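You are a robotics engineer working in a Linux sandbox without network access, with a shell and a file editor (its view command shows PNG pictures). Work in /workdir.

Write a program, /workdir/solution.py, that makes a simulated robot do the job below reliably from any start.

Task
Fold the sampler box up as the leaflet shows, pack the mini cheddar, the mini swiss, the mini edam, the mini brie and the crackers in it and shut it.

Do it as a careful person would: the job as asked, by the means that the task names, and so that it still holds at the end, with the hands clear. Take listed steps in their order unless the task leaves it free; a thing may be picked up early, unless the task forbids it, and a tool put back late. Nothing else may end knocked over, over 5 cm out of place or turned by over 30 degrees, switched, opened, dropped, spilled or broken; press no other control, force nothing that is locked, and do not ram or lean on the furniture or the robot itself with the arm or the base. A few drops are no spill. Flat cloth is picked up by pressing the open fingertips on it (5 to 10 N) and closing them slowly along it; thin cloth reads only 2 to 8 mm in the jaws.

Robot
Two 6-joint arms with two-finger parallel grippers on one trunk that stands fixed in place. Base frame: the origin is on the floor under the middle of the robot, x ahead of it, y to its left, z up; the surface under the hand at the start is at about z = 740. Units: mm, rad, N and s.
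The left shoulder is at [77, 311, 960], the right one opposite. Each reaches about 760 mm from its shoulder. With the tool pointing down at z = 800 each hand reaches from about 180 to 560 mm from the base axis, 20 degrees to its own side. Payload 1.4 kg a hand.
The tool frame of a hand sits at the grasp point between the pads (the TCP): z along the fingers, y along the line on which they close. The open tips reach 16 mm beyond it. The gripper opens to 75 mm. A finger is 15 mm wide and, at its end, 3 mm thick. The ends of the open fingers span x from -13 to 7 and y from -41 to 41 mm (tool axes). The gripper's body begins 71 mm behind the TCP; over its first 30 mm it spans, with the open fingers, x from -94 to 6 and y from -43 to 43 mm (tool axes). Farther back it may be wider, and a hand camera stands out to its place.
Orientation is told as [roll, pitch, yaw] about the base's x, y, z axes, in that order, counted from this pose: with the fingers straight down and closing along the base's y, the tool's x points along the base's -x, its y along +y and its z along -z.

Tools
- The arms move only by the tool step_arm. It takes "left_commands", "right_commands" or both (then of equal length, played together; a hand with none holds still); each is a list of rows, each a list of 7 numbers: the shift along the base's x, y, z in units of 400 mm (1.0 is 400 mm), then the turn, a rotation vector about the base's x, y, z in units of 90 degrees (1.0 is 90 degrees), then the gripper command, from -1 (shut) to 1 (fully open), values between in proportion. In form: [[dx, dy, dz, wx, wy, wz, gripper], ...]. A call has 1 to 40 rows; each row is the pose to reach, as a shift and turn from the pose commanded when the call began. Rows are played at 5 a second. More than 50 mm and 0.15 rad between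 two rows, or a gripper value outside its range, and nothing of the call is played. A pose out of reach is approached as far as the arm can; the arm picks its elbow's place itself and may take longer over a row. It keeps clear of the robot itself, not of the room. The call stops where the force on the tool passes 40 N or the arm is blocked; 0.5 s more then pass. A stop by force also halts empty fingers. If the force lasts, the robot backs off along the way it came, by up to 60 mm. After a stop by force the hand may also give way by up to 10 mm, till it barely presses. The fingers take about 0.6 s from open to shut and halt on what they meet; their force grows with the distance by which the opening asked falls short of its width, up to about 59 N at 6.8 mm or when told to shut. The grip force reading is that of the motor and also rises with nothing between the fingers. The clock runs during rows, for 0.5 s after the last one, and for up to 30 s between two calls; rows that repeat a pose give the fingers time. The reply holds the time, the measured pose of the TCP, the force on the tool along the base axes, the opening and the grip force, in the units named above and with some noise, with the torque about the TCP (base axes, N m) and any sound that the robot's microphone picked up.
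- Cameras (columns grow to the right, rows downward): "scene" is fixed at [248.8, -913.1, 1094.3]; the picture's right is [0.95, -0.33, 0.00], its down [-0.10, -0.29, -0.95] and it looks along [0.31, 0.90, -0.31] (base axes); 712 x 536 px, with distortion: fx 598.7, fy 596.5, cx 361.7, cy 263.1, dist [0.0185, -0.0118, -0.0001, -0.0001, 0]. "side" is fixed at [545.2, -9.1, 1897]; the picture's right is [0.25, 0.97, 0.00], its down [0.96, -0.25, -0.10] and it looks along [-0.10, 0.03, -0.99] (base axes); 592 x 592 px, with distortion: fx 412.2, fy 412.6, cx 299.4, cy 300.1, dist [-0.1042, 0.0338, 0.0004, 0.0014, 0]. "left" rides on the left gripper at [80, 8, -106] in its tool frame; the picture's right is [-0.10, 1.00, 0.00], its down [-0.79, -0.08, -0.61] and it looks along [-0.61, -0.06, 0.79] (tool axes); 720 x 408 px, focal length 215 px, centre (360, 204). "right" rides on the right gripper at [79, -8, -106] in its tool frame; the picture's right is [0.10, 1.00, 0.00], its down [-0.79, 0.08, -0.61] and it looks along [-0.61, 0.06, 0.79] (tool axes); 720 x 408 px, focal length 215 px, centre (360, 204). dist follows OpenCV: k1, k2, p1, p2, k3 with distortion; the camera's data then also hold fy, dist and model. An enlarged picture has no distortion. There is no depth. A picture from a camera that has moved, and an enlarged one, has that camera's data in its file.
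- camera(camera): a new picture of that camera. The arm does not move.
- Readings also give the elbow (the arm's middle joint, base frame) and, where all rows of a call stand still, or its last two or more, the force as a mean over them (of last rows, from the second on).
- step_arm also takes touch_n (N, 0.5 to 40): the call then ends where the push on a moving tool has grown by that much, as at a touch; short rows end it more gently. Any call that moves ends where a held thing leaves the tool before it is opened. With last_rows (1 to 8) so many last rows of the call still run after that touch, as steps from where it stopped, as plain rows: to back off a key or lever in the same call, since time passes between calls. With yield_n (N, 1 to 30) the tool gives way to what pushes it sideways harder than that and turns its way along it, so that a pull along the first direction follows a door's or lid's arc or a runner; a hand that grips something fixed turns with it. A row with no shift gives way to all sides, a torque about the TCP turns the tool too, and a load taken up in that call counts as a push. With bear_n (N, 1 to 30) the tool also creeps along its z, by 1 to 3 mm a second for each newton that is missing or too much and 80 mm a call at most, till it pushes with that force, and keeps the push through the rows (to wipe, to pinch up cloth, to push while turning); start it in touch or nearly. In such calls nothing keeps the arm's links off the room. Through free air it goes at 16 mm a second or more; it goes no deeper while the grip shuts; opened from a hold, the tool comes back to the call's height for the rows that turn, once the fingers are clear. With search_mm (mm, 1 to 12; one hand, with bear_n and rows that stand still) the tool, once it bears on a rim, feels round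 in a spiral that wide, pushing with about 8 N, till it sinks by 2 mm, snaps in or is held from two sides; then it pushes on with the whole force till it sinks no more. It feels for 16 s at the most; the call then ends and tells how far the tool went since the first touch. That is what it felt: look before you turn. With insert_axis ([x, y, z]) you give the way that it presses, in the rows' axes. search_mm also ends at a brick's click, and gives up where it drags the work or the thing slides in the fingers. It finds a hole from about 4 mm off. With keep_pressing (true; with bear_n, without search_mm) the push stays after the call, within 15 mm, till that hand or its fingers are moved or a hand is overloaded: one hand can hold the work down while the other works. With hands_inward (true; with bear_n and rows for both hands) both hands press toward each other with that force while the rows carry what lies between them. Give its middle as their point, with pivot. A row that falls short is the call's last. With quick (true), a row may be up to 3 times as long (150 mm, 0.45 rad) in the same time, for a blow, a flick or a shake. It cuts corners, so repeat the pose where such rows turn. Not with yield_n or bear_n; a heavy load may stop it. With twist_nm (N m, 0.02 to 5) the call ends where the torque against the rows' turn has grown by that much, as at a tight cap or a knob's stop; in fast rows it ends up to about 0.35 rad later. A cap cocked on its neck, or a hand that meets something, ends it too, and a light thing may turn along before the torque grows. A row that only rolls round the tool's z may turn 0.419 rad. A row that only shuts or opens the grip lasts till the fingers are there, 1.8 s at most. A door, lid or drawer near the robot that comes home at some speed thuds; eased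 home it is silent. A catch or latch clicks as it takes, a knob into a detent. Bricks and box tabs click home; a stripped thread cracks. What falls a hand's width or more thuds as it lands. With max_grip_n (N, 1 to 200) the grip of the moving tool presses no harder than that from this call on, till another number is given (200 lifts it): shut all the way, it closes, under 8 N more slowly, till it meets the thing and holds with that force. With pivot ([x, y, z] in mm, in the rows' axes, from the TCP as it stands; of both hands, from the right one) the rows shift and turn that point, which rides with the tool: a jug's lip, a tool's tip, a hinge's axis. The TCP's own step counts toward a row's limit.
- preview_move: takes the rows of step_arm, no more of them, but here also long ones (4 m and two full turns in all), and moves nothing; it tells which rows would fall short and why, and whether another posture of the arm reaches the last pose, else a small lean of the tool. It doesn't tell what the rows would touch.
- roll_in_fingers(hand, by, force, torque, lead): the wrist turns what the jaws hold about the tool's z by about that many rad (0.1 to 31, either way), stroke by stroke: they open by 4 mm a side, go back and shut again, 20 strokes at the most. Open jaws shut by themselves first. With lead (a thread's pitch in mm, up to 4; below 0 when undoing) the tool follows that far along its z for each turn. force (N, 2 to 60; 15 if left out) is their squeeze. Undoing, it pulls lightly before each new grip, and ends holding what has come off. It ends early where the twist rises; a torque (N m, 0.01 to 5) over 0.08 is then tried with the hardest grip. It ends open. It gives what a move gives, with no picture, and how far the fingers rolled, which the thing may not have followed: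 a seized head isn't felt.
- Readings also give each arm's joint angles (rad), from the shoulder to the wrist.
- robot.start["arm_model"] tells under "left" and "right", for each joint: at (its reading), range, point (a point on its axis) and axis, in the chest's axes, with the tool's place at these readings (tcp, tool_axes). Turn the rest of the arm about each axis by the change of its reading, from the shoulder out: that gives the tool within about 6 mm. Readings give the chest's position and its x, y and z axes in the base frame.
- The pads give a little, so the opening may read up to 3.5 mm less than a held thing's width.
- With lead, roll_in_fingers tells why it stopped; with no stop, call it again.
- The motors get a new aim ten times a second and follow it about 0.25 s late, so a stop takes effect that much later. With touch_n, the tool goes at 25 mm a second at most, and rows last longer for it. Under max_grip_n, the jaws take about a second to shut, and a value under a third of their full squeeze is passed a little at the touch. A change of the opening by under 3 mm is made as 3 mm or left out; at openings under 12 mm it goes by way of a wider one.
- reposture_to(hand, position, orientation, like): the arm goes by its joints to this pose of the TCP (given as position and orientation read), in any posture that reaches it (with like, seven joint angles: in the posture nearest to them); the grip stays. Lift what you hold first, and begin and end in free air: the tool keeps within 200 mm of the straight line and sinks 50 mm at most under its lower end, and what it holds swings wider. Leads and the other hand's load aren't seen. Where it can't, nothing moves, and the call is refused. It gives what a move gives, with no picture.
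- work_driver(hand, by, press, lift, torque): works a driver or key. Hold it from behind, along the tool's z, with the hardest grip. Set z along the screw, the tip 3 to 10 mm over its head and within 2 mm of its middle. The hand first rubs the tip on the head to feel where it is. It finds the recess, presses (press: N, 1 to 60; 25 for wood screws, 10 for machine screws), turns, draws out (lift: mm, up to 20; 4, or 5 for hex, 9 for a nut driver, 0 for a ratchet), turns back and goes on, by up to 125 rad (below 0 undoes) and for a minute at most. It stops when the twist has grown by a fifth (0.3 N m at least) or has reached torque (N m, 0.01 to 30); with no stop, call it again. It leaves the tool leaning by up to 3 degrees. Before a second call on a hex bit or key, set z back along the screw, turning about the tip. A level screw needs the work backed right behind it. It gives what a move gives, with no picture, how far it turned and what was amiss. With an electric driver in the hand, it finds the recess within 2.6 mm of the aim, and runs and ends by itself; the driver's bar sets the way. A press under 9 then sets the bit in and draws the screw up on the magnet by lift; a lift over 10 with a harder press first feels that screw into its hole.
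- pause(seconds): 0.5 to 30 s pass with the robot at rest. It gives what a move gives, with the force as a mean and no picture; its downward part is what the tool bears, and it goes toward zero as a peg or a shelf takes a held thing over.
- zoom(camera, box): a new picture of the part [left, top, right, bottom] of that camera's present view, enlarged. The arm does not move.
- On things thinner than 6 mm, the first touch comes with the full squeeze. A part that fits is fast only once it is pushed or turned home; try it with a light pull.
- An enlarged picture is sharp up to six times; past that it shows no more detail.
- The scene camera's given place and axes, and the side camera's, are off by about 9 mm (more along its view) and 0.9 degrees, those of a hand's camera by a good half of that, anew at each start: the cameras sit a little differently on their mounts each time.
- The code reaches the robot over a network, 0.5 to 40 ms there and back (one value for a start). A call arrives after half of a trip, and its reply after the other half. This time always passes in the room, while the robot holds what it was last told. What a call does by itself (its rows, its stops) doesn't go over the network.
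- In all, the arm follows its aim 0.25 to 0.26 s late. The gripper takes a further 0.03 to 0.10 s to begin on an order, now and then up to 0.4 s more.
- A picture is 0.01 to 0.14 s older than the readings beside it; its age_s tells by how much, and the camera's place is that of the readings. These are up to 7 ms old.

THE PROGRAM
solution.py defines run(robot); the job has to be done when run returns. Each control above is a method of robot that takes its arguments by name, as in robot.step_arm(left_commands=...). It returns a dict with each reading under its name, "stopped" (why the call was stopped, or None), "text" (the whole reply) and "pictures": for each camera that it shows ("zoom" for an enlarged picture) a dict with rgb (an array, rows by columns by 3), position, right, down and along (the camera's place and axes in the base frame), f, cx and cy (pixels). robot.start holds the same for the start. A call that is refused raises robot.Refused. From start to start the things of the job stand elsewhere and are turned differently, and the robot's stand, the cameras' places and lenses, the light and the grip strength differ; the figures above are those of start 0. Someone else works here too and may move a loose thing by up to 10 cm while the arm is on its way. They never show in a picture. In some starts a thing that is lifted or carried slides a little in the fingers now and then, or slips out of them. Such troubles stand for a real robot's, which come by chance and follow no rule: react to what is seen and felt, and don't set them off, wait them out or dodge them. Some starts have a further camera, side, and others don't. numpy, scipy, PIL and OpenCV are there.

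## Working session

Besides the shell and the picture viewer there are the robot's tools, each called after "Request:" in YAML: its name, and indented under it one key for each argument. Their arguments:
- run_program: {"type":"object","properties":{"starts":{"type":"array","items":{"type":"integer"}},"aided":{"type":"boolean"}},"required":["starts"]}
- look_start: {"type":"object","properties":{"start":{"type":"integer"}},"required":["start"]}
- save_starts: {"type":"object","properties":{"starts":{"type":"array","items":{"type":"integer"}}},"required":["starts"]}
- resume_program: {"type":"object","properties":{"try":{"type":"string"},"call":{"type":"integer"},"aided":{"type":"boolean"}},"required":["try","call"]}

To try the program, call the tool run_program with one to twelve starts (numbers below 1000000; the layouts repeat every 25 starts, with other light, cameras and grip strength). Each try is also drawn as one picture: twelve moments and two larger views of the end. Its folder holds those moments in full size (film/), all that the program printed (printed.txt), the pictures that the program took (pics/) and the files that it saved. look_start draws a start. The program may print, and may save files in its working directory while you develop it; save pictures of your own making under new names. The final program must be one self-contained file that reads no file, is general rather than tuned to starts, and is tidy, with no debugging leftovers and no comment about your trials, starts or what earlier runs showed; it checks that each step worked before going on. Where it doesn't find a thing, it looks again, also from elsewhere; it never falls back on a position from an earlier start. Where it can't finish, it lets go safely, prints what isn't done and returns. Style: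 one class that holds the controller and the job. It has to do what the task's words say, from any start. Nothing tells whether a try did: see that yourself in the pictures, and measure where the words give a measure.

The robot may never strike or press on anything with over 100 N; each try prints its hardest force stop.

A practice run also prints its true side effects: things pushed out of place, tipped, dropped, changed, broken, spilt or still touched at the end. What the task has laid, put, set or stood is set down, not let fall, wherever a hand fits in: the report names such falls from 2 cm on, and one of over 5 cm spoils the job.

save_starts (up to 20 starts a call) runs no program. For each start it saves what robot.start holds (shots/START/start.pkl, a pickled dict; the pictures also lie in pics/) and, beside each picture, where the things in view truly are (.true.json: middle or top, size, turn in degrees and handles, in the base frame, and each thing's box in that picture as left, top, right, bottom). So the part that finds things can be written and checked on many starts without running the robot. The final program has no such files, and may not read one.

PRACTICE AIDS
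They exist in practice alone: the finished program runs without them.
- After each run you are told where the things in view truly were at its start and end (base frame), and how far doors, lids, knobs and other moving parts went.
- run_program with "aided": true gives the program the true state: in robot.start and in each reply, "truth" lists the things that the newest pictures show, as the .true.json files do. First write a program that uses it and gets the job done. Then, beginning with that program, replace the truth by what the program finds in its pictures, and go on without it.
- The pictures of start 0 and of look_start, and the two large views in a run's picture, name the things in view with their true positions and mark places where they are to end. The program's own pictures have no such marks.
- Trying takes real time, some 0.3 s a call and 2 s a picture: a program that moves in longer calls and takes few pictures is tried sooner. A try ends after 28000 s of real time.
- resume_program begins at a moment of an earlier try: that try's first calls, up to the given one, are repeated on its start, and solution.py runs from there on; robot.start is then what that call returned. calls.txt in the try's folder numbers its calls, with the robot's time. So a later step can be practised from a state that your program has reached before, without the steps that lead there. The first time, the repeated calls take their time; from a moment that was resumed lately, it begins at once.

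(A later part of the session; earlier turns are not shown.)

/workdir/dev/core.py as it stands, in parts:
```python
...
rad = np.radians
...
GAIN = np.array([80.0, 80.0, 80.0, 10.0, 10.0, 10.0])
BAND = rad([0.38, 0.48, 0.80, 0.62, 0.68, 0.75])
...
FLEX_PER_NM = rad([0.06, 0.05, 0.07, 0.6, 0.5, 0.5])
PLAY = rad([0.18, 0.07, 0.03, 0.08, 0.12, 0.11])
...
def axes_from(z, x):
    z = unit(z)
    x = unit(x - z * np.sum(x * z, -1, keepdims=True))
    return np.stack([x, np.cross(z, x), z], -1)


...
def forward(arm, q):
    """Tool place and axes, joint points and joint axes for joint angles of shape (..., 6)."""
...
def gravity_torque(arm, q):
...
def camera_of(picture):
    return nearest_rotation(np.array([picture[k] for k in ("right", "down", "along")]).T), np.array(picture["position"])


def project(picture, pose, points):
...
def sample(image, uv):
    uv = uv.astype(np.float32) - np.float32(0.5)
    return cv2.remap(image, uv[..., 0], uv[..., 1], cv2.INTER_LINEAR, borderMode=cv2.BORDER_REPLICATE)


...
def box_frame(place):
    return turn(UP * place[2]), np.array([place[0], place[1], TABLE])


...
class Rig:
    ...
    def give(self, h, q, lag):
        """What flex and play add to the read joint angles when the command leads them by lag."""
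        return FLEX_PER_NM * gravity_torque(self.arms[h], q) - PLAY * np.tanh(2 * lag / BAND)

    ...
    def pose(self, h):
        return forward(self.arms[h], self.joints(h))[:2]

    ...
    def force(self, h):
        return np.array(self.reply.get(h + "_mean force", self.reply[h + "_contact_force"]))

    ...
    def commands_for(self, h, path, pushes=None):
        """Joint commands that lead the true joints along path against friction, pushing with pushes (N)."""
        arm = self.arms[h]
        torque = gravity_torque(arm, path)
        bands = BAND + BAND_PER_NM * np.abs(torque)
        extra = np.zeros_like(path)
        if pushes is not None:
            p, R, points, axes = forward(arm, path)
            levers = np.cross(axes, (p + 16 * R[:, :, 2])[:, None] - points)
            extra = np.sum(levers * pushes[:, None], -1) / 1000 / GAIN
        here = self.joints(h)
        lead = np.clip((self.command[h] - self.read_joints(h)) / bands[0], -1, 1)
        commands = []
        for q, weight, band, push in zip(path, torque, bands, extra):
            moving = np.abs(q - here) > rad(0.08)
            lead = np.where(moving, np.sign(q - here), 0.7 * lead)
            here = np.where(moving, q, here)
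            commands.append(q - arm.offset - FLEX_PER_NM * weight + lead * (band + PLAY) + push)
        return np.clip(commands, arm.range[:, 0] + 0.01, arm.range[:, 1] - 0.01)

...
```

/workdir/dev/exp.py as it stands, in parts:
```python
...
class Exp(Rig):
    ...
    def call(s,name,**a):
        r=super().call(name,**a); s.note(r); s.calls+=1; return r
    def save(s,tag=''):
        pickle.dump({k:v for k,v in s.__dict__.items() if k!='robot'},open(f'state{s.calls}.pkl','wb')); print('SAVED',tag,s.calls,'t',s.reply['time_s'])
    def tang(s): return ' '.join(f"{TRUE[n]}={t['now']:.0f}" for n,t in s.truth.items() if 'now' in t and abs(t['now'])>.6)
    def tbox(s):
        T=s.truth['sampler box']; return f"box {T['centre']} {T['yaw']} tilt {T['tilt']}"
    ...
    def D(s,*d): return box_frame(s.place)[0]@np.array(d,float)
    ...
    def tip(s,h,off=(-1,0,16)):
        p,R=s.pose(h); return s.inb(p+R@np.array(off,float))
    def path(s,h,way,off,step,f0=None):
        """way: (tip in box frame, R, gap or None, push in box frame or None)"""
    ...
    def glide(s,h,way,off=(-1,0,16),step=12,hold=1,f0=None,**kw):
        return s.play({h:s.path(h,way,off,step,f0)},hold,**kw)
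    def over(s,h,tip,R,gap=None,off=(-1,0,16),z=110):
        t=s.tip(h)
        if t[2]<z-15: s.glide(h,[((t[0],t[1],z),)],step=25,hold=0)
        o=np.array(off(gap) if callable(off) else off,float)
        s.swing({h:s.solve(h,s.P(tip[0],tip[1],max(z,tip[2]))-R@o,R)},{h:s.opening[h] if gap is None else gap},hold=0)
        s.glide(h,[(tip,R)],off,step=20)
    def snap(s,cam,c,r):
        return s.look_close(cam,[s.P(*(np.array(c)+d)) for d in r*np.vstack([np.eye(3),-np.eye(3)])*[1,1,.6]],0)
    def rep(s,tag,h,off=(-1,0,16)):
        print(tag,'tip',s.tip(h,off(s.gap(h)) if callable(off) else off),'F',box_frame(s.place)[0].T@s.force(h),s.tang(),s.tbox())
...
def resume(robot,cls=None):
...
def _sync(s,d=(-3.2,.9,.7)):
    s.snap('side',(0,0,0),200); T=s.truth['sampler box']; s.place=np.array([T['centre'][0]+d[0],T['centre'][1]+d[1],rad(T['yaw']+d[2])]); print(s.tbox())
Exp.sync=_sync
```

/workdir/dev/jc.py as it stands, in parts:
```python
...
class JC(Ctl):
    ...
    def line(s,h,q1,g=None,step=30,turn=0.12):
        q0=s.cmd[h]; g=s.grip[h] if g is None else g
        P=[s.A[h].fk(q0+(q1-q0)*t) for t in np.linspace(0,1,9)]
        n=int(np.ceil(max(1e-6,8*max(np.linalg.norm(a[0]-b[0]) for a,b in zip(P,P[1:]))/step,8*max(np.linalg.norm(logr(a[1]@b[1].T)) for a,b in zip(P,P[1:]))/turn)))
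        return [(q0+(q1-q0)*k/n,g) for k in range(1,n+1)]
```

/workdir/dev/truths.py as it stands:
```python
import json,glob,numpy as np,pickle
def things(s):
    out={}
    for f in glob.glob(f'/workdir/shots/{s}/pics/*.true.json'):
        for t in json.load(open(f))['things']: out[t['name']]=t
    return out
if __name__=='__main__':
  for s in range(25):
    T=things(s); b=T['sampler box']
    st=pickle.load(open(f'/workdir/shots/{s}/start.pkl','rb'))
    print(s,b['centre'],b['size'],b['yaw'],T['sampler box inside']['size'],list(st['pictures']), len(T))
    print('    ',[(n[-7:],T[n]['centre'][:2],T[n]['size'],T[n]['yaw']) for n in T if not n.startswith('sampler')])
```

View /workdir/dev/m.png

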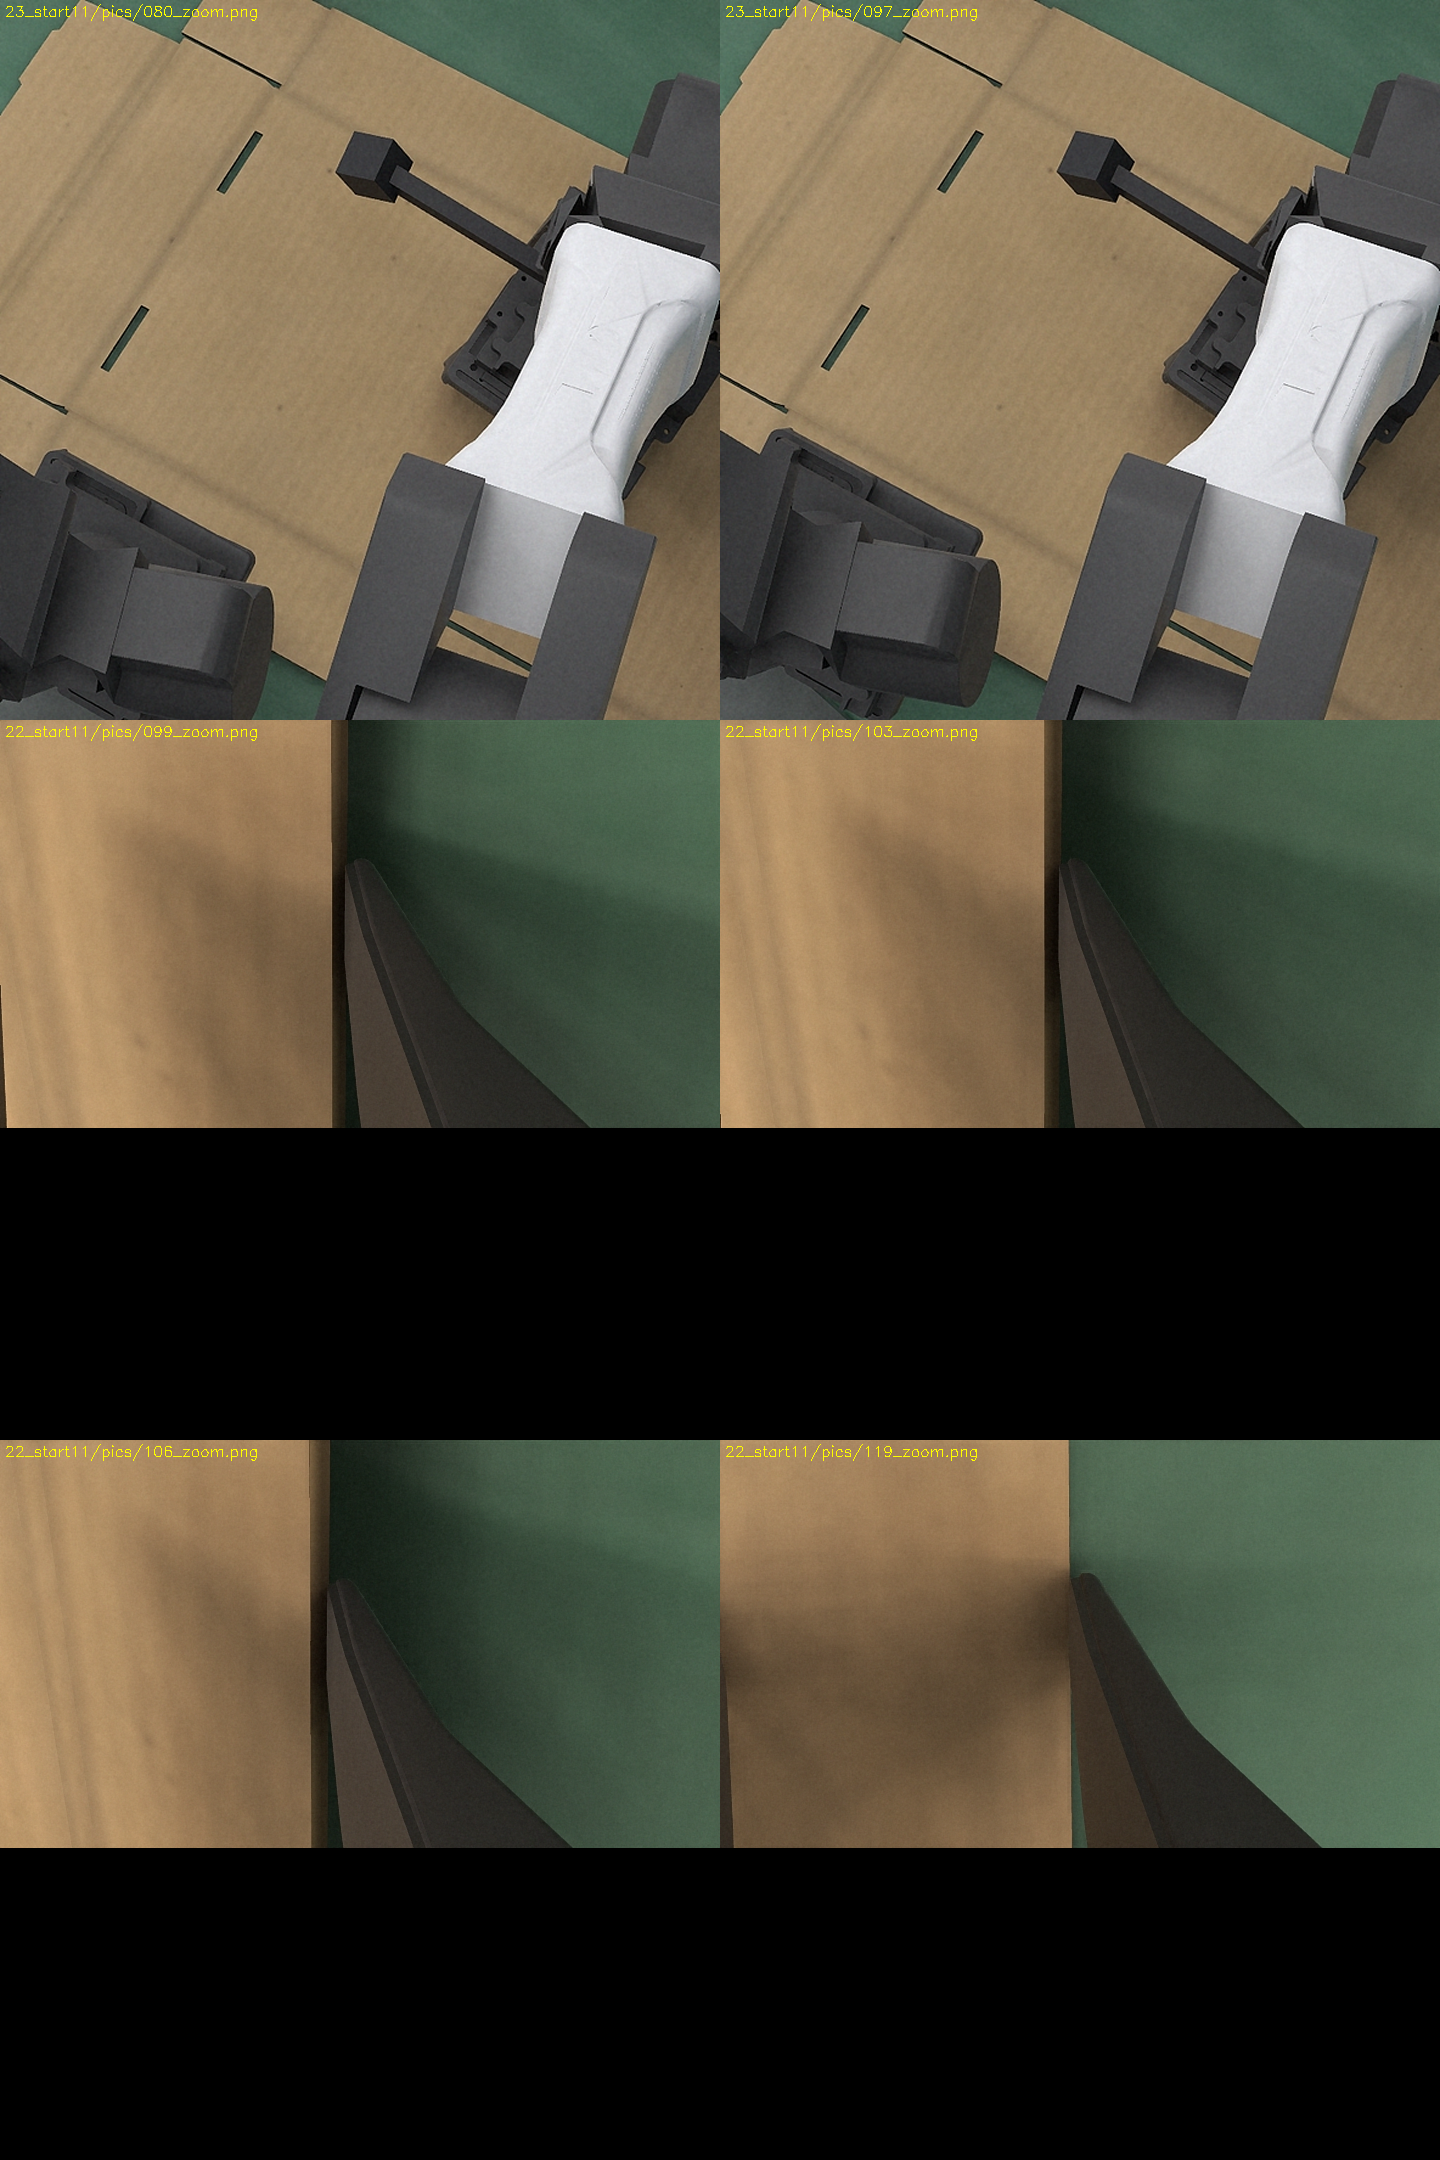

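```bash
cd /workdir; cat > dev/crop.py <<'E'
import sys,cv2,numpy as np
# crop.py cols width frac files...  -> dev/m.png (central crop, tight tiles)
cols,w,fr=int(sys.argv[1]),int(sys.argv[2]),float(sys.argv[3]); T=[]
for f in sys.argv[4:]:
    im=cv2.imread(f); H,W=im.shape[:2]; a=min(W,int(W*fr)); b=min(H,int(a*.75)); im=im[(H-b)//2:(H+b)//2,(W-a)//2:(W+a)//2]
    im=cv2.resize(im,(w,int(w*b/a)),interpolation=cv2.INTER_AREA); t=np.zeros((int(w*.75),w,3),np.uint8); t[:im.shape[0]]=im[:t.shape[0]]
    cv2.putText(t,f.split('/')[-1][:-4],(3,12),0,.4,(0,255,255)); T.append(t)
while len(T)%cols: T.append(T[0]*0)
cv2.imwrite('/workdir/dev/m.png',np.vstack([np.hstack(T[i:i+cols]) for i in range(0,len(T),cols)]))
E
python3 dev/crop.py 4 330 .4 runs/023_start11/pics/{073,090,106}_zoom.png $(ls runs/022_start11/pics/*zoom.png | sed -n '1p;2p;3p;7p;8p')
```

```text
(no output)
```

View /workdir/dev/m.png

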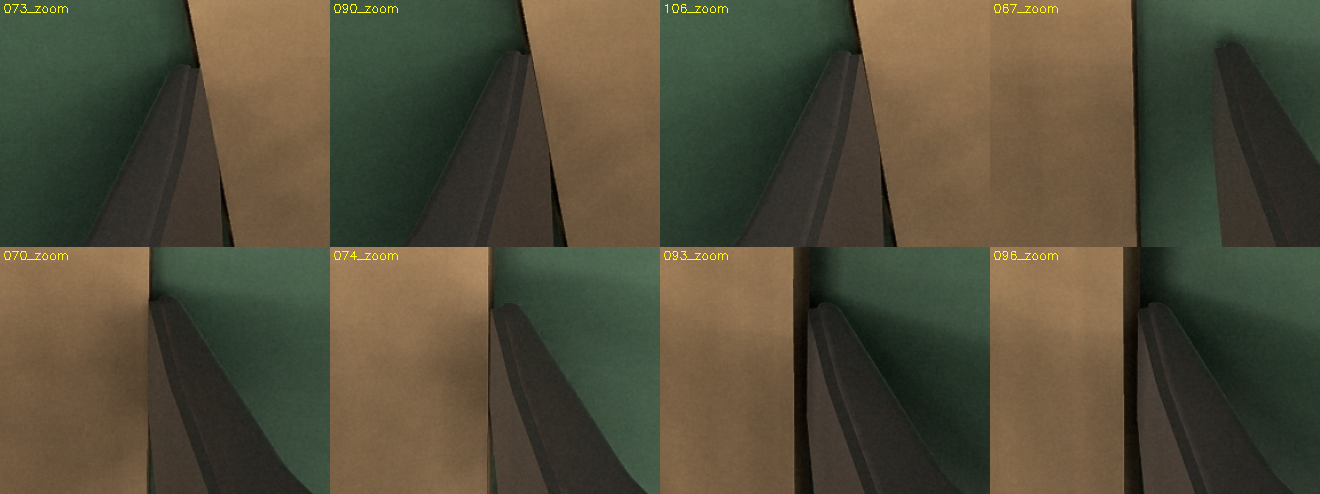

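```bash
cd /workdir; cat > solution.py <<'E'
import sys
sys.path.insert(0,'/workdir/dev')
from exp import *
def run(robot):
    c=resume(robot)
    h='left'; Y=-50
    for tilt,f,top in ((10,5,15),(10,8,15),(20,5,15),(20,8,15),(10,3,15),(12,6,35),(12,6,55),(12,6,75)):
        a=rad(tilt)
        R=axes_from(c.D(-np.sin(a),0,-np.cos(a)),c.D(0,-1,0))
        sy=np.sign(R[:,1]@c.D(1,0,0)); off=lambda g:(-1,sy*g/2,16)
        if c.truth['right side']['now']>6: break
        c.over(h,(154,Y,8),R,55,off,z=35)
        c.glide(h,[((154,Y,1),R,None,None),((154,Y,1),R,None,(0,0,-2.5))],off,step=4,hold=0); t0=c.tip(h,off(55))
        c.glide(h,[((150,Y,1),R,None,(-4,0,-2.5)),((150,Y,1),R,None,(-f-2,0,-2.5))],off,step=3,f0=(0,0,-2.5)); c.snap(h,(150,Y,2),15); t1=c.tip(h,off(55)); F1=box_frame(c.place)[0].T@c.force(h)
        way=[((96.5+53.3*np.cos(t),Y,1+53.3*np.sin(t)),R,None,(-f*np.cos(t),0,-f*np.sin(t)+1)) for t in rad(np.r_[0,2,np.arange(5,top+1,5)])]
        c.glide(h,way,off,step=20,f0=(-f,0,0)); c.snap(h,way[-1][0],15); print(tilt,f,t0,t1,F1,'->',c.tip(h,off(55)),box_frame(c.place)[0].T@c.force(h),c.tang(),c.tbox()[:25])
        p=np.array(way[-1][0]); c.glide(h,[(p,R),(p+[15,0,5],R),(p+[25,0,15],R)],off,f0=way[-1][3],hold=4); c.sync(); print('   rest',c.tang())
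    c.save()
E
sed -i 's/; print(s.tbox())$//' dev/exp.py
```

```text
(no output)
```

Request:
resume_program:
  try: "023_start11"
  call: 49
  aided: true

```text
start 11: the program ran to its end; ended at 154 s after 120 calls; force stops 0; side effects: sampler is still touched; picture: runs/024_start11/film.png
truly, at the start (base frame, mm): sampler box middle [418.0, 6.0, 741.0], turned -168.0 degrees; mini cheddar middle [612.0, 175.0, 751.0], turned -37.0 degrees; sampler box inside top [418.0, 4.0, 743.0], turned -168.0 degrees; mini swiss middle [495.0, -439.0, 751.0], turned -144.0 degrees; mini edam middle [639.0, 376.0, 751.0], turned 49.0 degrees; mini brie middle [384.0, 341.0, 751.0], turned 163.0 degrees; crackers middle [702.0, -331.0, 751.0], turned 104.0 degrees; sampler box right front ear middle [270.0, 104.0, 741.0], turned to -0.0 degrees (shut 90.0, open 0.0); sampler box wall top middle [384.0, 160.0, 741.0], turned to -0.0 degrees (shut 90.0, open 0.0); sampler box front wall middle [390.0, 131.0, 741.0], turned to -0.0 degrees (shut 90.0, open 0.0); sampler box inner wall middle [378.0, 189.0, 741.0], turned to 0.0 degrees (shut 90.0, open 0.0); sampler box right side middle [298.0, -21.0, 741.0], turned to 0.0 degrees (shut 90.0, open 0.0); sampler box left front ear middle [511.0, 157.0, 741.0], turned to -0.0 degrees (shut 90.0, open 0.0); sampler box left side middle [538.0, 32.0, 741.0], turned to 0.0 degrees (shut 90.0, open 0.0); sampler box right lid wing middle [362.0, -268.0, 741.0], turned to 0.0 degrees (shut 90.0, open 0.0); sampler box right back ear middle [325.0, -145.0, 741.0], turned to 0.0 degrees (shut 90.0, open 0.0)
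truly, at the end (base frame, mm): sampler box middle [469.0, 18.0, 741.0], turned -171.0 degrees; mini cheddar middle [622.0, 178.0, 751.0], turned -47.0 degrees; sampler box inside top [469.0, 16.0, 743.0], turned -171.0 degrees; mini swiss middle [495.0, -439.0, 751.0], turned -144.0 degrees; mini edam middle [639.0, 376.0, 751.0], turned 49.0 degrees; mini brie middle [384.0, 341.0, 751.0], turned 163.0 degrees; crackers middle [702.0, -331.0, 751.0], turned 104.0 degrees; sampler box back wall middle [489.0, -109.0, 741.0], turned to 0.0 degrees (shut 90.0, open 0.0); sampler box right side middle [347.0, -2.0, 742.0], turned to 0.1 degrees (shut 90.0, open 0.0); sampler box left side middle [590.0, 38.0, 742.0], turned to 0.0 degrees (shut 90.0, open 0.0); sampler box left back ear middle [610.0, -88.0, 742.0], turned to 0.0 degrees (shut 90.0, open 0.0); sampler box right front ear middle [327.0, 124.0, 742.0], turned to 0.0 degrees (shut 90.0, open 0.0); sampler box front wall middle [448.0, 145.0, 742.0], turned to 0.0 degrees (shut 90.0, open 0.0); sampler box wall top middle [443.0, 174.0, 742.0], turned to 0.0 degrees (shut 90.0, open 0.0); sampler box right back ear middle [368.0, -128.0, 742.0], turned to 0.1 degrees (shut 90.0, open 0.0); sampler box inner wall middle [438.0, 203.0, 742.0], turned to 0.0 degrees (shut 90.0, open 0.0)
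truly, parts that move: sampler box right front ear turns from 90 (shut) to 0 (open) degrees: -0 at the start, -0 to -0 on the way, 0 at the end; sampler box wall top turns from 90 (shut) to 0 (open) degrees: -0 at the start, -0 to -0 on the way, 0 at the end; sampler box front wall turns from 90 (shut) to 0 (open) degrees: -0 at the start, -0 to -0 on the way, 0 at the end; sampler box inner wall turns from 90 (shut) to 0 (open) degrees: 0 at the start, 0 to 0 on the way, 0 at the end; sampler box right side turns from 90 (shut) to 0 (open) degrees: 0 at the start, 0 to 7.1 on the way, 0.1 at the end; sampler box left front ear turns from 90 (shut) to 0 (open) degrees: -0 at the start, -0 to 0.1 on the way, 0.1 at the end; sampler box left side turns from 90 (shut) to 0 (open) degrees: 0 at the start, 0 to 0 on the way, 0 at the end; sampler box right lid wing turns from 90 (shut) to 0 (open) degrees: 0 at the start, 0 to 0 on the way, 0 at the end
10 5 [155.5 -50.7  -0.1] [145.9 -51.5   0.7] [ 6.5 -2.7  2.1] -> [145.8 -51.8   7.7] [ 4.8  0.  -3.3] side+=6 box [462.0, 16.0, 741.0] 
   rest 
10 8 [154.9 -54.1   0.3] [144.7 -54.6   0.7] [ 9.1 -3.1  3.8] -> [143.4 -55.5   5.7] [ 6.  -0.7 -2.6] side+=5 box [463.0, 17.0, 741.0] 
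   rest 
20 5 [156.2 -53.    0.6] [145.8 -53.3   1.5] [ 4.6 -2.   1.1] -> [129.2 -47.3  18.8] [ 0.6  0.7 -1.5] side+=1 box [464.0, 17.0, 741.0] 
   rest side+=1
20 8 [156.6 -53.3   0.6] [143.7 -54.8   1.6] [ 6.2 -2.1  0.9] -> [142.5 -55.2   8.8] [ 5.6 -0.4 -2. ] side+=7 box [466.0, 17.0, 741.0] 
   rest 
10 3 [156.6 -54.1   0.2] [147.  -53.4   0.3] [ 4.9 -3.3  3.1] -> [135.7 -46.7  16.6] [-0.4 -0.  -0.9] side+=1 box [466.0, 17.0, 741.0] 
   rest side+=1
12 6 [155.1 -50.4   0.4] [145.6 -49.9   1.1] [ 7.4 -3.3  0.1] -> [120.1 -44.   31.4] [ 0.3 -1.1 -1.1]  box [467.0, 18.0, 741.0] 
   rest 
12 6 [156.1 -54.2   0.4] [145.1 -52.9   1. ] [ 5.9 -1.5  2.1] -> [115.4 -48.5  39.4] [ 1.2  0.4 -1.2]  box [468.0, 18.0, 741.0] 
   rest 
12 6 [155.2 -51.8   0.3] [145.  -52.3   0.9] [ 7.  -3.5  0.4] -> [110.4 -54.1  39.7] [ 2.4 -2.5  0. ]  box [469.0, 18.0, 741.0] 
   rest 
SAVED  169 t 154.1
```

```bash
cd /workdir/dev
cat > t_edge.py <<'E'
from exp import *
from truths import things
ims=[]
for s in range(25):
    st=pickle.load(open(f'/workdir/shots/{s}/start.pkl','rb')); pic=st['pictures']['side']; pose=camera_of(pic)
    xs,ys=np.arange(0,1100,5.),np.arange(750,-750,-5.)
    g=np.stack(np.broadcast_arrays(xs[::-1,None],ys[None],740.),-1); im=sample(pic['rgb'],project(pic,pose,g))[...,::-1].copy()
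    for x in (200,400,600,800): cv2.line(im,(0,int((1095-x)/5)),(300,int((1095-x)/5)),(0,255,255) if x==200 else (90,90,90))
    cv2.line(im,(150,0),(150,220),(90,90,90)); cv2.putText(im,str(s),(3,14),0,.5,(0,0,255),2); ims.append(im[:200])
cv2.imwrite('m.png',np.vstack([np.hstack(ims[i:i+5]) for i in range(0,25,5)]))
E
python3 t_edge.py
```

```text
(no output)
```

View /workdir/dev/m.png

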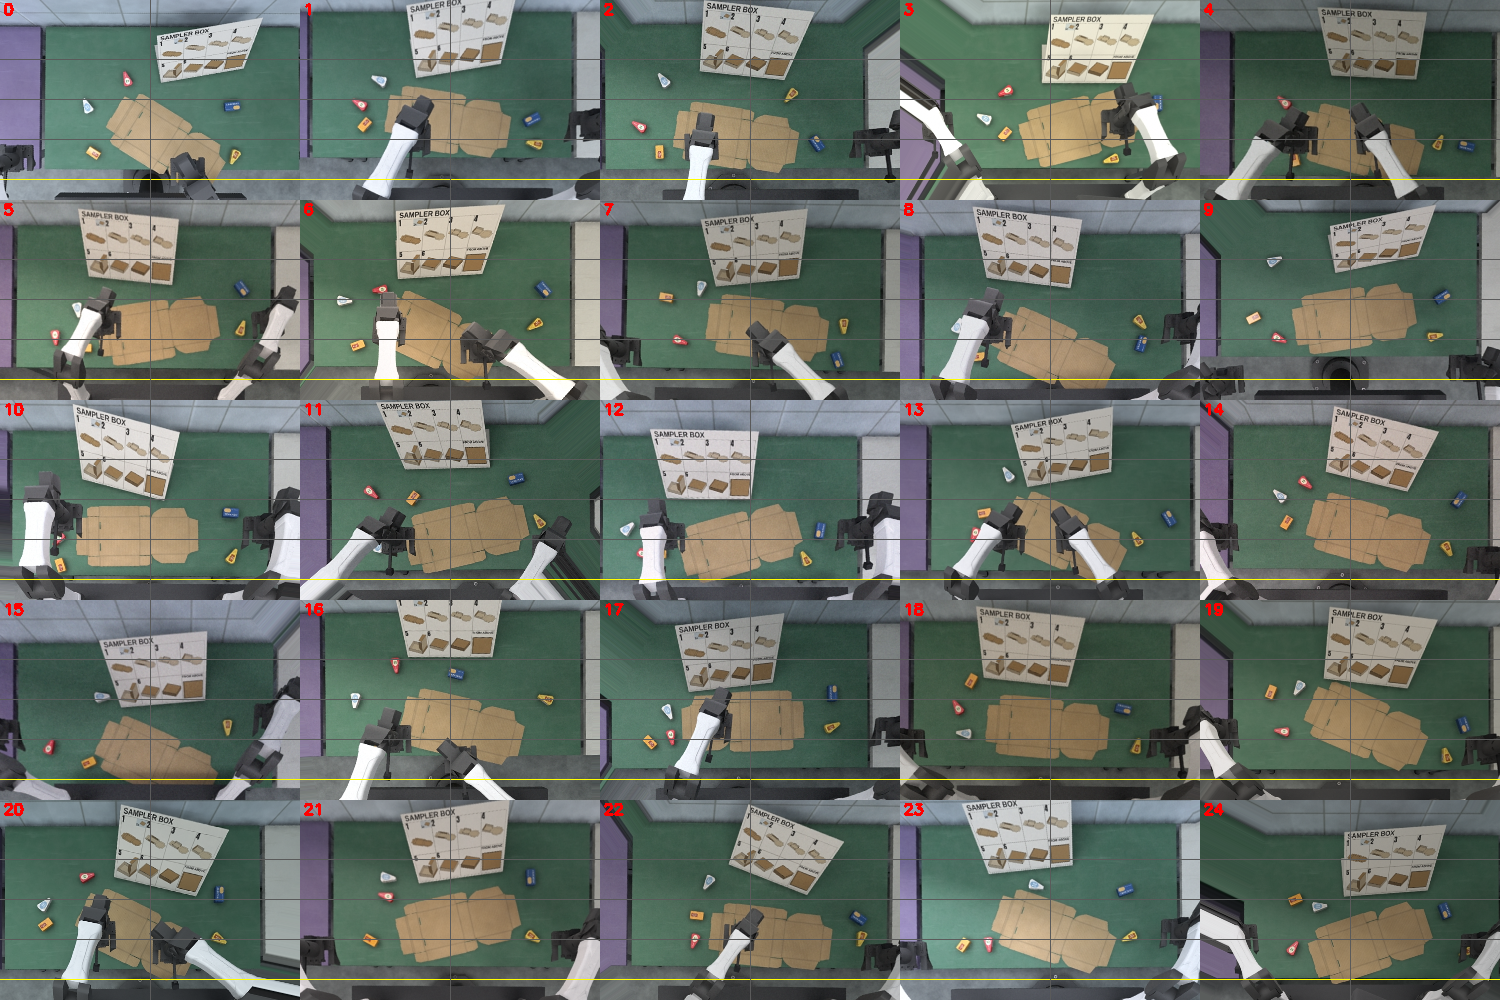

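```bash
cd /workdir
cat > solution.py <<'E'
import sys
sys.path.insert(0,'/workdir/dev')
from exp import *
def run(robot):
    c=resume(robot)
    h='left'; Y=-60
    c.glide(h,[((150,-70,50),)],step=20)
    t=c.tip('right'); c.glide('right',[((t[0],t[1],3),None,None,(3,0,-6)),((t[0]+22,t[1],3),None,None,(4,0,-6))],step=6,f0=(0,0,-12),hold=2); c.sync()
    t=c.tip('right'); c.glide('right',[((t[0],t[1],3),None,None,(0,0,-15))],step=6,f0=(0,0,-6),hold=2); c.rep('pin','right'); c.sync(); c.save()
    a=rad(22); R=axes_from(c.D(-np.sin(a),0,-np.cos(a)),c.D(0,-1,0)); sy=np.sign(R[:,1]@c.D(1,0,0)); off=lambda g:(-1,sy*g/2,6)
    c.over(h,(158,Y,15),R,72,off,z=40); c.glide(h,[((156,Y,0),)],off,step=4)
    def go(th,r=53.3,f=0):
        t=rad(th); c.glide(h,[((96.5+r*np.cos(t)+(th>50)*1.5,Y,r*np.sin(t)),R,None,(-f*np.cos(t),0,-f*np.sin(t)))],off,step=4,hold=2,f0=(-f*np.cos(t),0,-f*np.sin(t))); c.snap('scene',(100,Y,30),70); print(th,r,c.tip(h,off(72)),box_frame(c.place)[0].T@c.force(h),c.tang(),c.tbox()[4:])
    go(0,f=3)
    for th in (5,10,15,20,30,40): go(th,f=4)
    for th in (30,20,10,0): go(th,f=2)
    for th in (20,40,55): go(th,f=2)
    for th in (70,90): go(th,48)
    for th in (75,60,45): go(th,48)
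    c.save()
E
```

```text
(no output)
```

Request:
resume_program:
  try: "019_start11"
  call: 41
  aided: true

```text
start 11: the program ran to its end; ended at 113 s after 71 calls; force stops 0; side effects: sampler is still touched; picture: runs/025_start11/film.png
truly, at the start (base frame, mm): sampler box middle [418.0, 6.0, 741.0], turned -168.0 degrees; mini cheddar middle [612.0, 175.0, 751.0], turned -37.0 degrees; sampler box inside top [418.0, 4.0, 743.0], turned -168.0 degrees; mini swiss middle [495.0, -439.0, 751.0], turned -144.0 degrees; mini edam middle [639.0, 376.0, 751.0], turned 49.0 degrees; mini brie middle [384.0, 341.0, 751.0], turned 163.0 degrees; crackers middle [702.0, -331.0, 751.0], turned 104.0 degrees; sampler box right front ear middle [270.0, 104.0, 741.0], turned to -0.0 degrees (shut 90.0, open 0.0); sampler box wall top middle [384.0, 160.0, 741.0], turned to -0.0 degrees (shut 90.0, open 0.0); sampler box front wall middle [390.0, 131.0, 741.0], turned to -0.0 degrees (shut 90.0, open 0.0); sampler box inner wall middle [378.0, 189.0, 741.0], turned to 0.0 degrees (shut 90.0, open 0.0); sampler box right side middle [298.0, -21.0, 741.0], turned to 0.0 degrees (shut 90.0, open 0.0); sampler box left front ear middle [511.0, 157.0, 741.0], turned to -0.0 degrees (shut 90.0, open 0.0); sampler box left side middle [538.0, 32.0, 741.0], turned to 0.0 degrees (shut 90.0, open 0.0); sampler box right lid wing middle [362.0, -268.0, 741.0], turned to 0.0 degrees (shut 90.0, open 0.0); sampler box right back ear middle [325.0, -145.0, 741.0], turned to 0.0 degrees (shut 90.0, open 0.0)
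truly, at the end (base frame, mm): sampler box middle [404.0, 5.0, 741.0], turned -169.0 degrees; mini cheddar middle [612.0, 175.0, 751.0], turned -37.0 degrees; sampler box inside top [404.0, 4.0, 743.0], turned -169.0 degrees; mini swiss middle [495.0, -439.0, 751.0], turned -144.0 degrees; mini edam middle [639.0, 376.0, 751.0], turned 49.0 degrees; mini brie middle [384.0, 341.0, 751.0], turned 163.0 degrees; crackers middle [702.0, -331.0, 751.0], turned 104.0 degrees; sampler box right side middle [283.0, -19.0, 742.0], turned to 0.0 degrees (shut 90.0, open 0.0); sampler box back wall middle [429.0, -121.0, 741.0], turned to 0.0 degrees (shut 90.0, open 0.0); sampler box right front ear middle [259.0, 107.0, 742.0], turned to 0.0 degrees (shut 90.0, open 0.0); sampler box left side middle [525.0, 29.0, 742.0], turned to 0.0 degrees (shut 90.0, open 0.0); sampler box left back ear middle [549.0, -96.0, 742.0], turned to 0.0 degrees (shut 90.0, open 0.0); sampler box front wall middle [379.0, 131.0, 742.0], turned to -0.0 degrees (shut 90.0, open 0.0); sampler box wall top middle [374.0, 160.0, 742.0], turned to -0.0 degrees (shut 90.0, open 0.0); sampler box right back ear middle [308.0, -144.0, 742.0], turned to 0.0 degrees (shut 90.0, open 0.0); sampler box inner wall middle [368.0, 189.0, 742.0], turned to -0.0 degrees (shut 90.0, open 0.0)
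truly, parts that move: sampler box right front ear turns from 90 (shut) to 0 (open) degrees: -0 at the start, -0 to -0 on the way, 0 at the end; sampler box wall top turns from 90 (shut) to 0 (open) degrees: -0 at the start, -0 to -0 on the way, -0 at the end; sampler box front wall turns from 90 (shut) to 0 (open) degrees: -0 at the start, -0 to -0 on the way, -0 at the end; sampler box inner wall turns from 90 (shut) to 0 (open) degrees: 0 at the start, 0 to 0 on the way, -0 at the end; sampler box right side turns from 90 (shut) to 0 (open) degrees: 0 at the start, 0 to 13.2 on the way, 0 at the end; sampler box left front ear turns from 90 (shut) to 0 (open) degrees: -0 at the start, -0 to -0 on the way, -0 at the end; sampler box left side turns from 90 (shut) to 0 (open) degrees: 0 at the start, 0 to 0 on the way, 0 at the end; sampler box right lid wing turns from 90 (shut) to 0 (open) degrees: 0 at the start, 0 to 0 on the way, 0 at the end
pin tip [-30.5  55.    2. ] F [ 1.6  1.4 18.2]  box [401.0, 1.0, 741.0] -167.0 tilt 0
SAVED  49 t 77.7
0 53.3 [146.7 -61.9  -0.9] [ 2.4  2.6 -1.9]  [401.0, 2.0, 741.0] -167.0 tilt 0
5 53.3 [146.2 -61.9   1.9] [ 2.7  0.6 -2.9] side+=3 [401.0, 2.0, 741.0] -167.0 tilt 0
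10 53.3 [146.2 -61.6   3.8] [ 1.3 -0.  -3.5] side+=5 [401.0, 2.0, 741.0] -167.0 tilt 0
15 53.3 [145.4 -62.3   6.9] [ 2.7  0.3 -4.1] side+=8 [401.0, 2.0, 741.0] -167.0 tilt 0
20 53.3 [145.9 -62.7   8.8] [ 2.4  0.5 -4.7] side+=9 [401.0, 2.0, 741.0] -167.0 tilt 0
30 53.3 [144.7 -65.4  15.4] [ 3.   0.2 -5.5] side+=11 [402.0, 3.0, 741.0] -168.0 tilt 0
40 53.3 [141.8 -69.6  19.6] [ 2.7 -0.6 -5.8] side+=13 [404.0, 5.0, 742.0] -169.0 tilt 0
30 53.3 [138.1 -61.2  25.3] [-0.2  0.2 -1.5]  [404.0, 5.0, 741.0] -169.0 tilt 0
20 53.3 [141.7 -62.1  18. ] [-0.4 -0.2  1.4]  [404.0, 5.0, 741.0] -169.0 tilt 0
10 53.3 [141.7 -60.6  12.9] [-0.5 -1.7  4.1]  [404.0, 5.0, 741.0] -169.0 tilt 0
0 53.3 [142.2 -60.2  12.2] [ 0.2 -1.   9. ]  [404.0, 5.0, 741.0] -169.0 tilt 0
20 53.3 [142.4 -59.5  19.1] [ 0.1  0.4 -1.5]  [404.0, 5.0, 741.0] -169.0 tilt 0
40 53.3 [134.5 -62.4  33.5] [ 0.2 -0.1 -1.2]  [404.0, 5.0, 741.0] -169.0 tilt 0
55 53.3 [127.  -63.7  39.4] [ 0.3 -0.2 -1.2]  [404.0, 5.0, 741.0] -169.0 tilt 0
70 48 [116.  -64.3  42. ] [ 0.3 -0.7 -1. ]  [404.0, 5.0, 741.0] -169.0 tilt 0
90 48 [ 97.3 -62.8  46.6] [ 0.9 -2.2  0.8]  [404.0, 5.0, 741.0] -169.0 tilt 0
75 48 [111.1 -61.9  44.2] [-0.6  2.4 -1.1]  [404.0, 5.0, 741.0] -169.0 tilt 0
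60 48 [123.6 -61.3  39.6] [-0.9  2.  -0.9]  [404.0, 5.0, 741.0] -169.0 tilt 0
45 48 [131.5 -60.6  32.4] [-0.2 -0.   1. ]  [404.0, 5.0, 741.0] -169.0 tilt 0
SAVED  112 t 112.6
```

```bash
cd /workdir
cat > solution.py <<'E'
import sys
sys.path.insert(0,'/workdir/dev')
from exp import *
def run(robot):
    c=resume(robot)
    h='left'; Y=-60
    a=rad(24); R=axes_from(c.D(-np.sin(a),0,-np.cos(a)),c.D(0,-1,0)); sy=np.sign(R[:,1]@c.D(1,0,0)); off=lambda g:(-1,sy*g/2,2)
    c.over(h,(160,Y,15),R,75,off,z=40); c.glide(h,[((156,Y,0),)],off,step=4)
    last=[np.zeros(3)]
    def go(th,r=53.3,f=0,T=0):
        t=rad(th); F=np.array([-f*np.cos(t)-T*np.sin(t),0,-f*np.sin(t)+T*np.cos(t)])
        c.glide(h,[((96.5+r*np.cos(t)+(th>50)*1.5,Y,r*np.sin(t)),R,None,F)],off,step=4,hold=2,f0=last[0]); last[0]=F
        c.snap('scene',(100,Y,30),70); G=-box_frame(c.place)[0].T@c.force(h); u=rad(c.truth['right side']['now']); print(th,r,c.tip(h,off(75)),G,'T %.1f'%(G@[-np.sin(u),0,np.cos(u)]),c.tang(),c.tbox()[4:])
    go(0,f=5)
    for th in (10,20,30,40): go(th,f=7,T=min(.25*th,5))
    for th in (50,60): go(th,f=3,T=5)
    for th in (75,90): go(th,48,T=5)
    c.save()
    for th in (85,70,55,40): go(th,48)
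    c.save()
E
```

```text
(no output)
```

Request:
resume_program:
  try: "025_start11"
  call: 49
  aided: true

```text
start 11: the program ran to its end; ended at 105 s after 45 calls; force stops 0; side effects: sampler is still touched; picture: runs/026_start11/film.png
truly, at the start (base frame, mm): sampler box middle [418.0, 6.0, 741.0], turned -168.0 degrees; mini cheddar middle [612.0, 175.0, 751.0], turned -37.0 degrees; sampler box inside top [418.0, 4.0, 743.0], turned -168.0 degrees; mini swiss middle [495.0, -439.0, 751.0], turned -144.0 degrees; mini edam middle [639.0, 376.0, 751.0], turned 49.0 degrees; mini brie middle [384.0, 341.0, 751.0], turned 163.0 degrees; crackers middle [702.0, -331.0, 751.0], turned 104.0 degrees; sampler box right front ear middle [270.0, 104.0, 741.0], turned to -0.0 degrees (shut 90.0, open 0.0); sampler box wall top middle [384.0, 160.0, 741.0], turned to -0.0 degrees (shut 90.0, open 0.0); sampler box front wall middle [390.0, 131.0, 741.0], turned to -0.0 degrees (shut 90.0, open 0.0); sampler box inner wall middle [378.0, 189.0, 741.0], turned to 0.0 degrees (shut 90.0, open 0.0); sampler box right side middle [298.0, -21.0, 741.0], turned to 0.0 degrees (shut 90.0, open 0.0); sampler box left front ear middle [511.0, 157.0, 741.0], turned to -0.0 degrees (shut 90.0, open 0.0); sampler box left side middle [538.0, 32.0, 741.0], turned to 0.0 degrees (shut 90.0, open 0.0); sampler box right lid wing middle [362.0, -268.0, 741.0], turned to 0.0 degrees (shut 90.0, open 0.0); sampler box right back ear middle [325.0, -145.0, 741.0], turned to 0.0 degrees (shut 90.0, open 0.0)
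truly, at the end (base frame, mm): sampler box middle [410.0, 8.0, 741.0], turned -171.0 degrees; mini cheddar middle [612.0, 175.0, 751.0], turned -37.0 degrees; sampler box inside top [411.0, 6.0, 743.0], turned -171.0 degrees; mini swiss middle [495.0, -439.0, 751.0], turned -144.0 degrees; mini edam middle [639.0, 376.0, 751.0], turned 49.0 degrees; mini brie middle [384.0, 341.0, 751.0], turned 163.0 degrees; crackers middle [702.0, -331.0, 751.0], turned 104.0 degrees; sampler box right side middle [292.0, -11.0, 754.0], turned to 29.1 degrees (shut 90.0, open 0.0); sampler box back wall middle [431.0, -119.0, 741.0], turned to 0.0 degrees (shut 90.0, open 0.0); sampler box right front ear middle [272.0, 115.0, 754.0], turned to 0.0 degrees (shut 90.0, open 0.0); sampler box left side middle [532.0, 27.0, 742.0], turned to 0.0 degrees (shut 90.0, open 0.0); sampler box left back ear middle [552.0, -99.0, 742.0], turned to 0.0 degrees (shut 90.0, open 0.0); sampler box front wall middle [390.0, 134.0, 742.0], turned to 0.0 degrees (shut 90.0, open 0.0); sampler box wall top middle [386.0, 164.0, 742.0], turned to -0.0 degrees (shut 90.0, open 0.0); sampler box right back ear middle [312.0, -137.0, 754.0], turned to 0.0 degrees (shut 90.0, open 0.0); sampler box inner wall middle [381.0, 193.0, 742.0], turned to -0.0 degrees (shut 90.0, open 0.0)
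truly, parts that move: sampler box right front ear turns from 90 (shut) to 0 (open) degrees: -0 at the start, -0 to -0 on the way, 0 at the end; sampler box wall top turns from 90 (shut) to 0 (open) degrees: -0 at the start, -0 to -0 on the way, -0 at the end; sampler box front wall turns from 90 (shut) to 0 (open) degrees: -0 at the start, -0 to -0 on the way, 0 at the end; sampler box inner wall turns from 90 (shut) to 0 (open) degrees: 0 at the start, 0 to 0 on the way, -0 at the end; sampler box right side turns from 90 (shut) to 0 (open) degrees: 0 at the start, 0 to 58 on the way, 29.1 at the end; sampler box left front ear turns from 90 (shut) to 0 (open) degrees: -0 at the start, -0 to -0 on the way, -0 at the end; sampler box left side turns from 90 (shut) to 0 (open) degrees: 0 at the start, 0 to 0 on the way, 0 at the end; sampler box right lid wing turns from 90 (shut) to 0 (open) degrees: 0 at the start, 0 to 0 on the way, 0 at the end
0 53.3 [145.5 -62.6  -1.2] [-4.  -2.7  2. ] T 2.1  [401.0, 2.0, 741.0] -167.0 tilt 0
10 53.3 [144.6 -62.9   6.1] [-3.  -0.2  4.2] T 4.5 side+=8 [401.0, 2.0, 741.0] -167.0 tilt 0
20 53.3 [137.6 -69.3  12.7] [-4.2  0.6  6. ] T 6.8 side+=14 [404.0, 5.0, 742.0] -169.0 tilt 0
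30 53.3 [134.8 -70.3  18.2] [-2.8  0.8  6.3] T 6.9 side+=20 [405.0, 5.0, 742.0] -169.0 tilt 0
40 53.3 [127.4 -73.9  24.1] [-4.9  1.5  5.5] T 7.1 side+=27 [409.0, 7.0, 741.0] -170.0 tilt 0
50 53.3 [121.3 -73.4  35.9] [-2.5  1.2  5.9] T 6.1 side+=40 [410.0, 8.0, 741.0] -171.0 tilt 0
60 53.3 [119.1 -73.7  38.2] [-3.1  0.7  5.6] T 6.2 side+=43 [410.0, 8.0, 741.0] -171.0 tilt 0
75 48 [114.1 -73.8  42.1] [-6.1  1.6  2.5] T 6.3 side+=49 [410.0, 8.0, 741.0] -171.0 tilt 0
90 48 [107.  -73.9  45.4] [-7.8  2.8 -1.6] T 5.8 side+=58 [410.0, 8.0, 741.0] -171.0 tilt 0
SAVED  82 t 98.0
85 48 [109.6 -72.6  45.6] [-1.7  1.1  2.6] T 2.8 side+=57 [410.0, 8.0, 741.0] -171.0 tilt 0
70 48 [122.7 -71.   40.8] [-0.3 -1.   1.4] T 1.3 side+=42 [410.0, 8.0, 741.0] -171.0 tilt 0
55 48 [131.6 -66.3  37.3] [ 0.3 -0.9  0.3] T 0.1 side+=32 [410.0, 8.0, 741.0] -171.0 tilt 0
40 48 [135.1 -63.9  29.2] [ 0.6 -0.5 -1.1] T -1.2 side+=29 [410.0, 8.0, 741.0] -171.0 tilt 0
SAVED  94 t 104.6
```

```bash
cd /workdir
python3 - <<'E'
s=open('/workdir/dev/core.py').read()
s=s.replace("return FLEX_PER_NM * gravity_torque(self.arms[h], q) - PLAY * np.tanh(2 * lag / BAND)",
"""load = GAIN * (lag - np.clip(lag, -1.5 * BAND, 1.5 * BAND))
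        return FLEX_PER_NM * (gravity_torque(self.arms[h], q) - load) - PLAY * np.tanh(2 * lag / BAND)""")
s=s.replace("extra = np.sum(levers * pushes[:, None], -1) / 1000 / GAIN","extra = np.sum(levers * pushes[:, None], -1) / 1000 * (1 / GAIN + FLEX_PER_NM)")
open('/workdir/dev/core.py','w').write(s)
E
cat > solution.py <<'E'
import sys
sys.path.insert(0,'/workdir/dev')
from exp import *
def run(robot):
    c=resume(robot); c.sync()
    h='left'; Y=-50
    t=c.tip('right'); c.glide('right',[((t[0],t[1],3),None,None,(0,0,-24))],step=6,f0=(0,0,-15),hold=2)
    last=[np.zeros(3)]
    def go(th,r=42,T=0,hold=1,say=False):
        a=rad(np.clip(100-th,-25,24)); R=axes_from(c.D(-np.sin(a),0,-np.cos(a)),c.D(0,-1,0)); sy=np.sign(R[:,1]@c.D(1,0,0)); off=lambda g:(-1,sy*g/2,15)
        t=rad(th); F=np.array([-T*np.sin(t),0,T*np.cos(t)])
        c.glide(h,[((96.5+r*np.cos(t)+1.5*np.sin(t),Y,1.5+r*np.sin(t)-1.5*np.cos(t)),R,40,F)],off,step=5,hold=hold,f0=last[0]); last[0]=F
        c.snap('scene',(100,Y,30),70); G=-box_frame(c.place)[0].T@c.force(h); u=c.truth['right side']['now']
        if say: print(th,c.tip(h,off(40)),G,'T %.1f'%(G@[-np.sin(rad(u)),0,np.cos(rad(u))]),c.tang(),c.tbox()[4:])
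        return u
    c.glide(h,[((160,Y,30),),((150,Y,8),)],(-1,-37,16) if c.pose(h)[1][:,1]@c.D(1,0,0)<0 else (-1,37,16))
    th=20; go(th,say=True)
    for goal,dwell in ((90,0),(90,10),(120,0),(140,0)):
        for k in range(14):
            u=c.truth['right side']['now']
            if u>goal-2 or th>goal+25: break
            th+=min(15,goal-u+1); go(th,T=5)
        if dwell: c.call('pause',seconds=dwell)
        go(th,T=5,say=True)
        go(th-12,T=2); th-=30; go(th); th-=22; go(th,say=True); c.call('pause',seconds=4); go(th,say=True); c.sync(); c.save()
E
```

```text
(no output)
```

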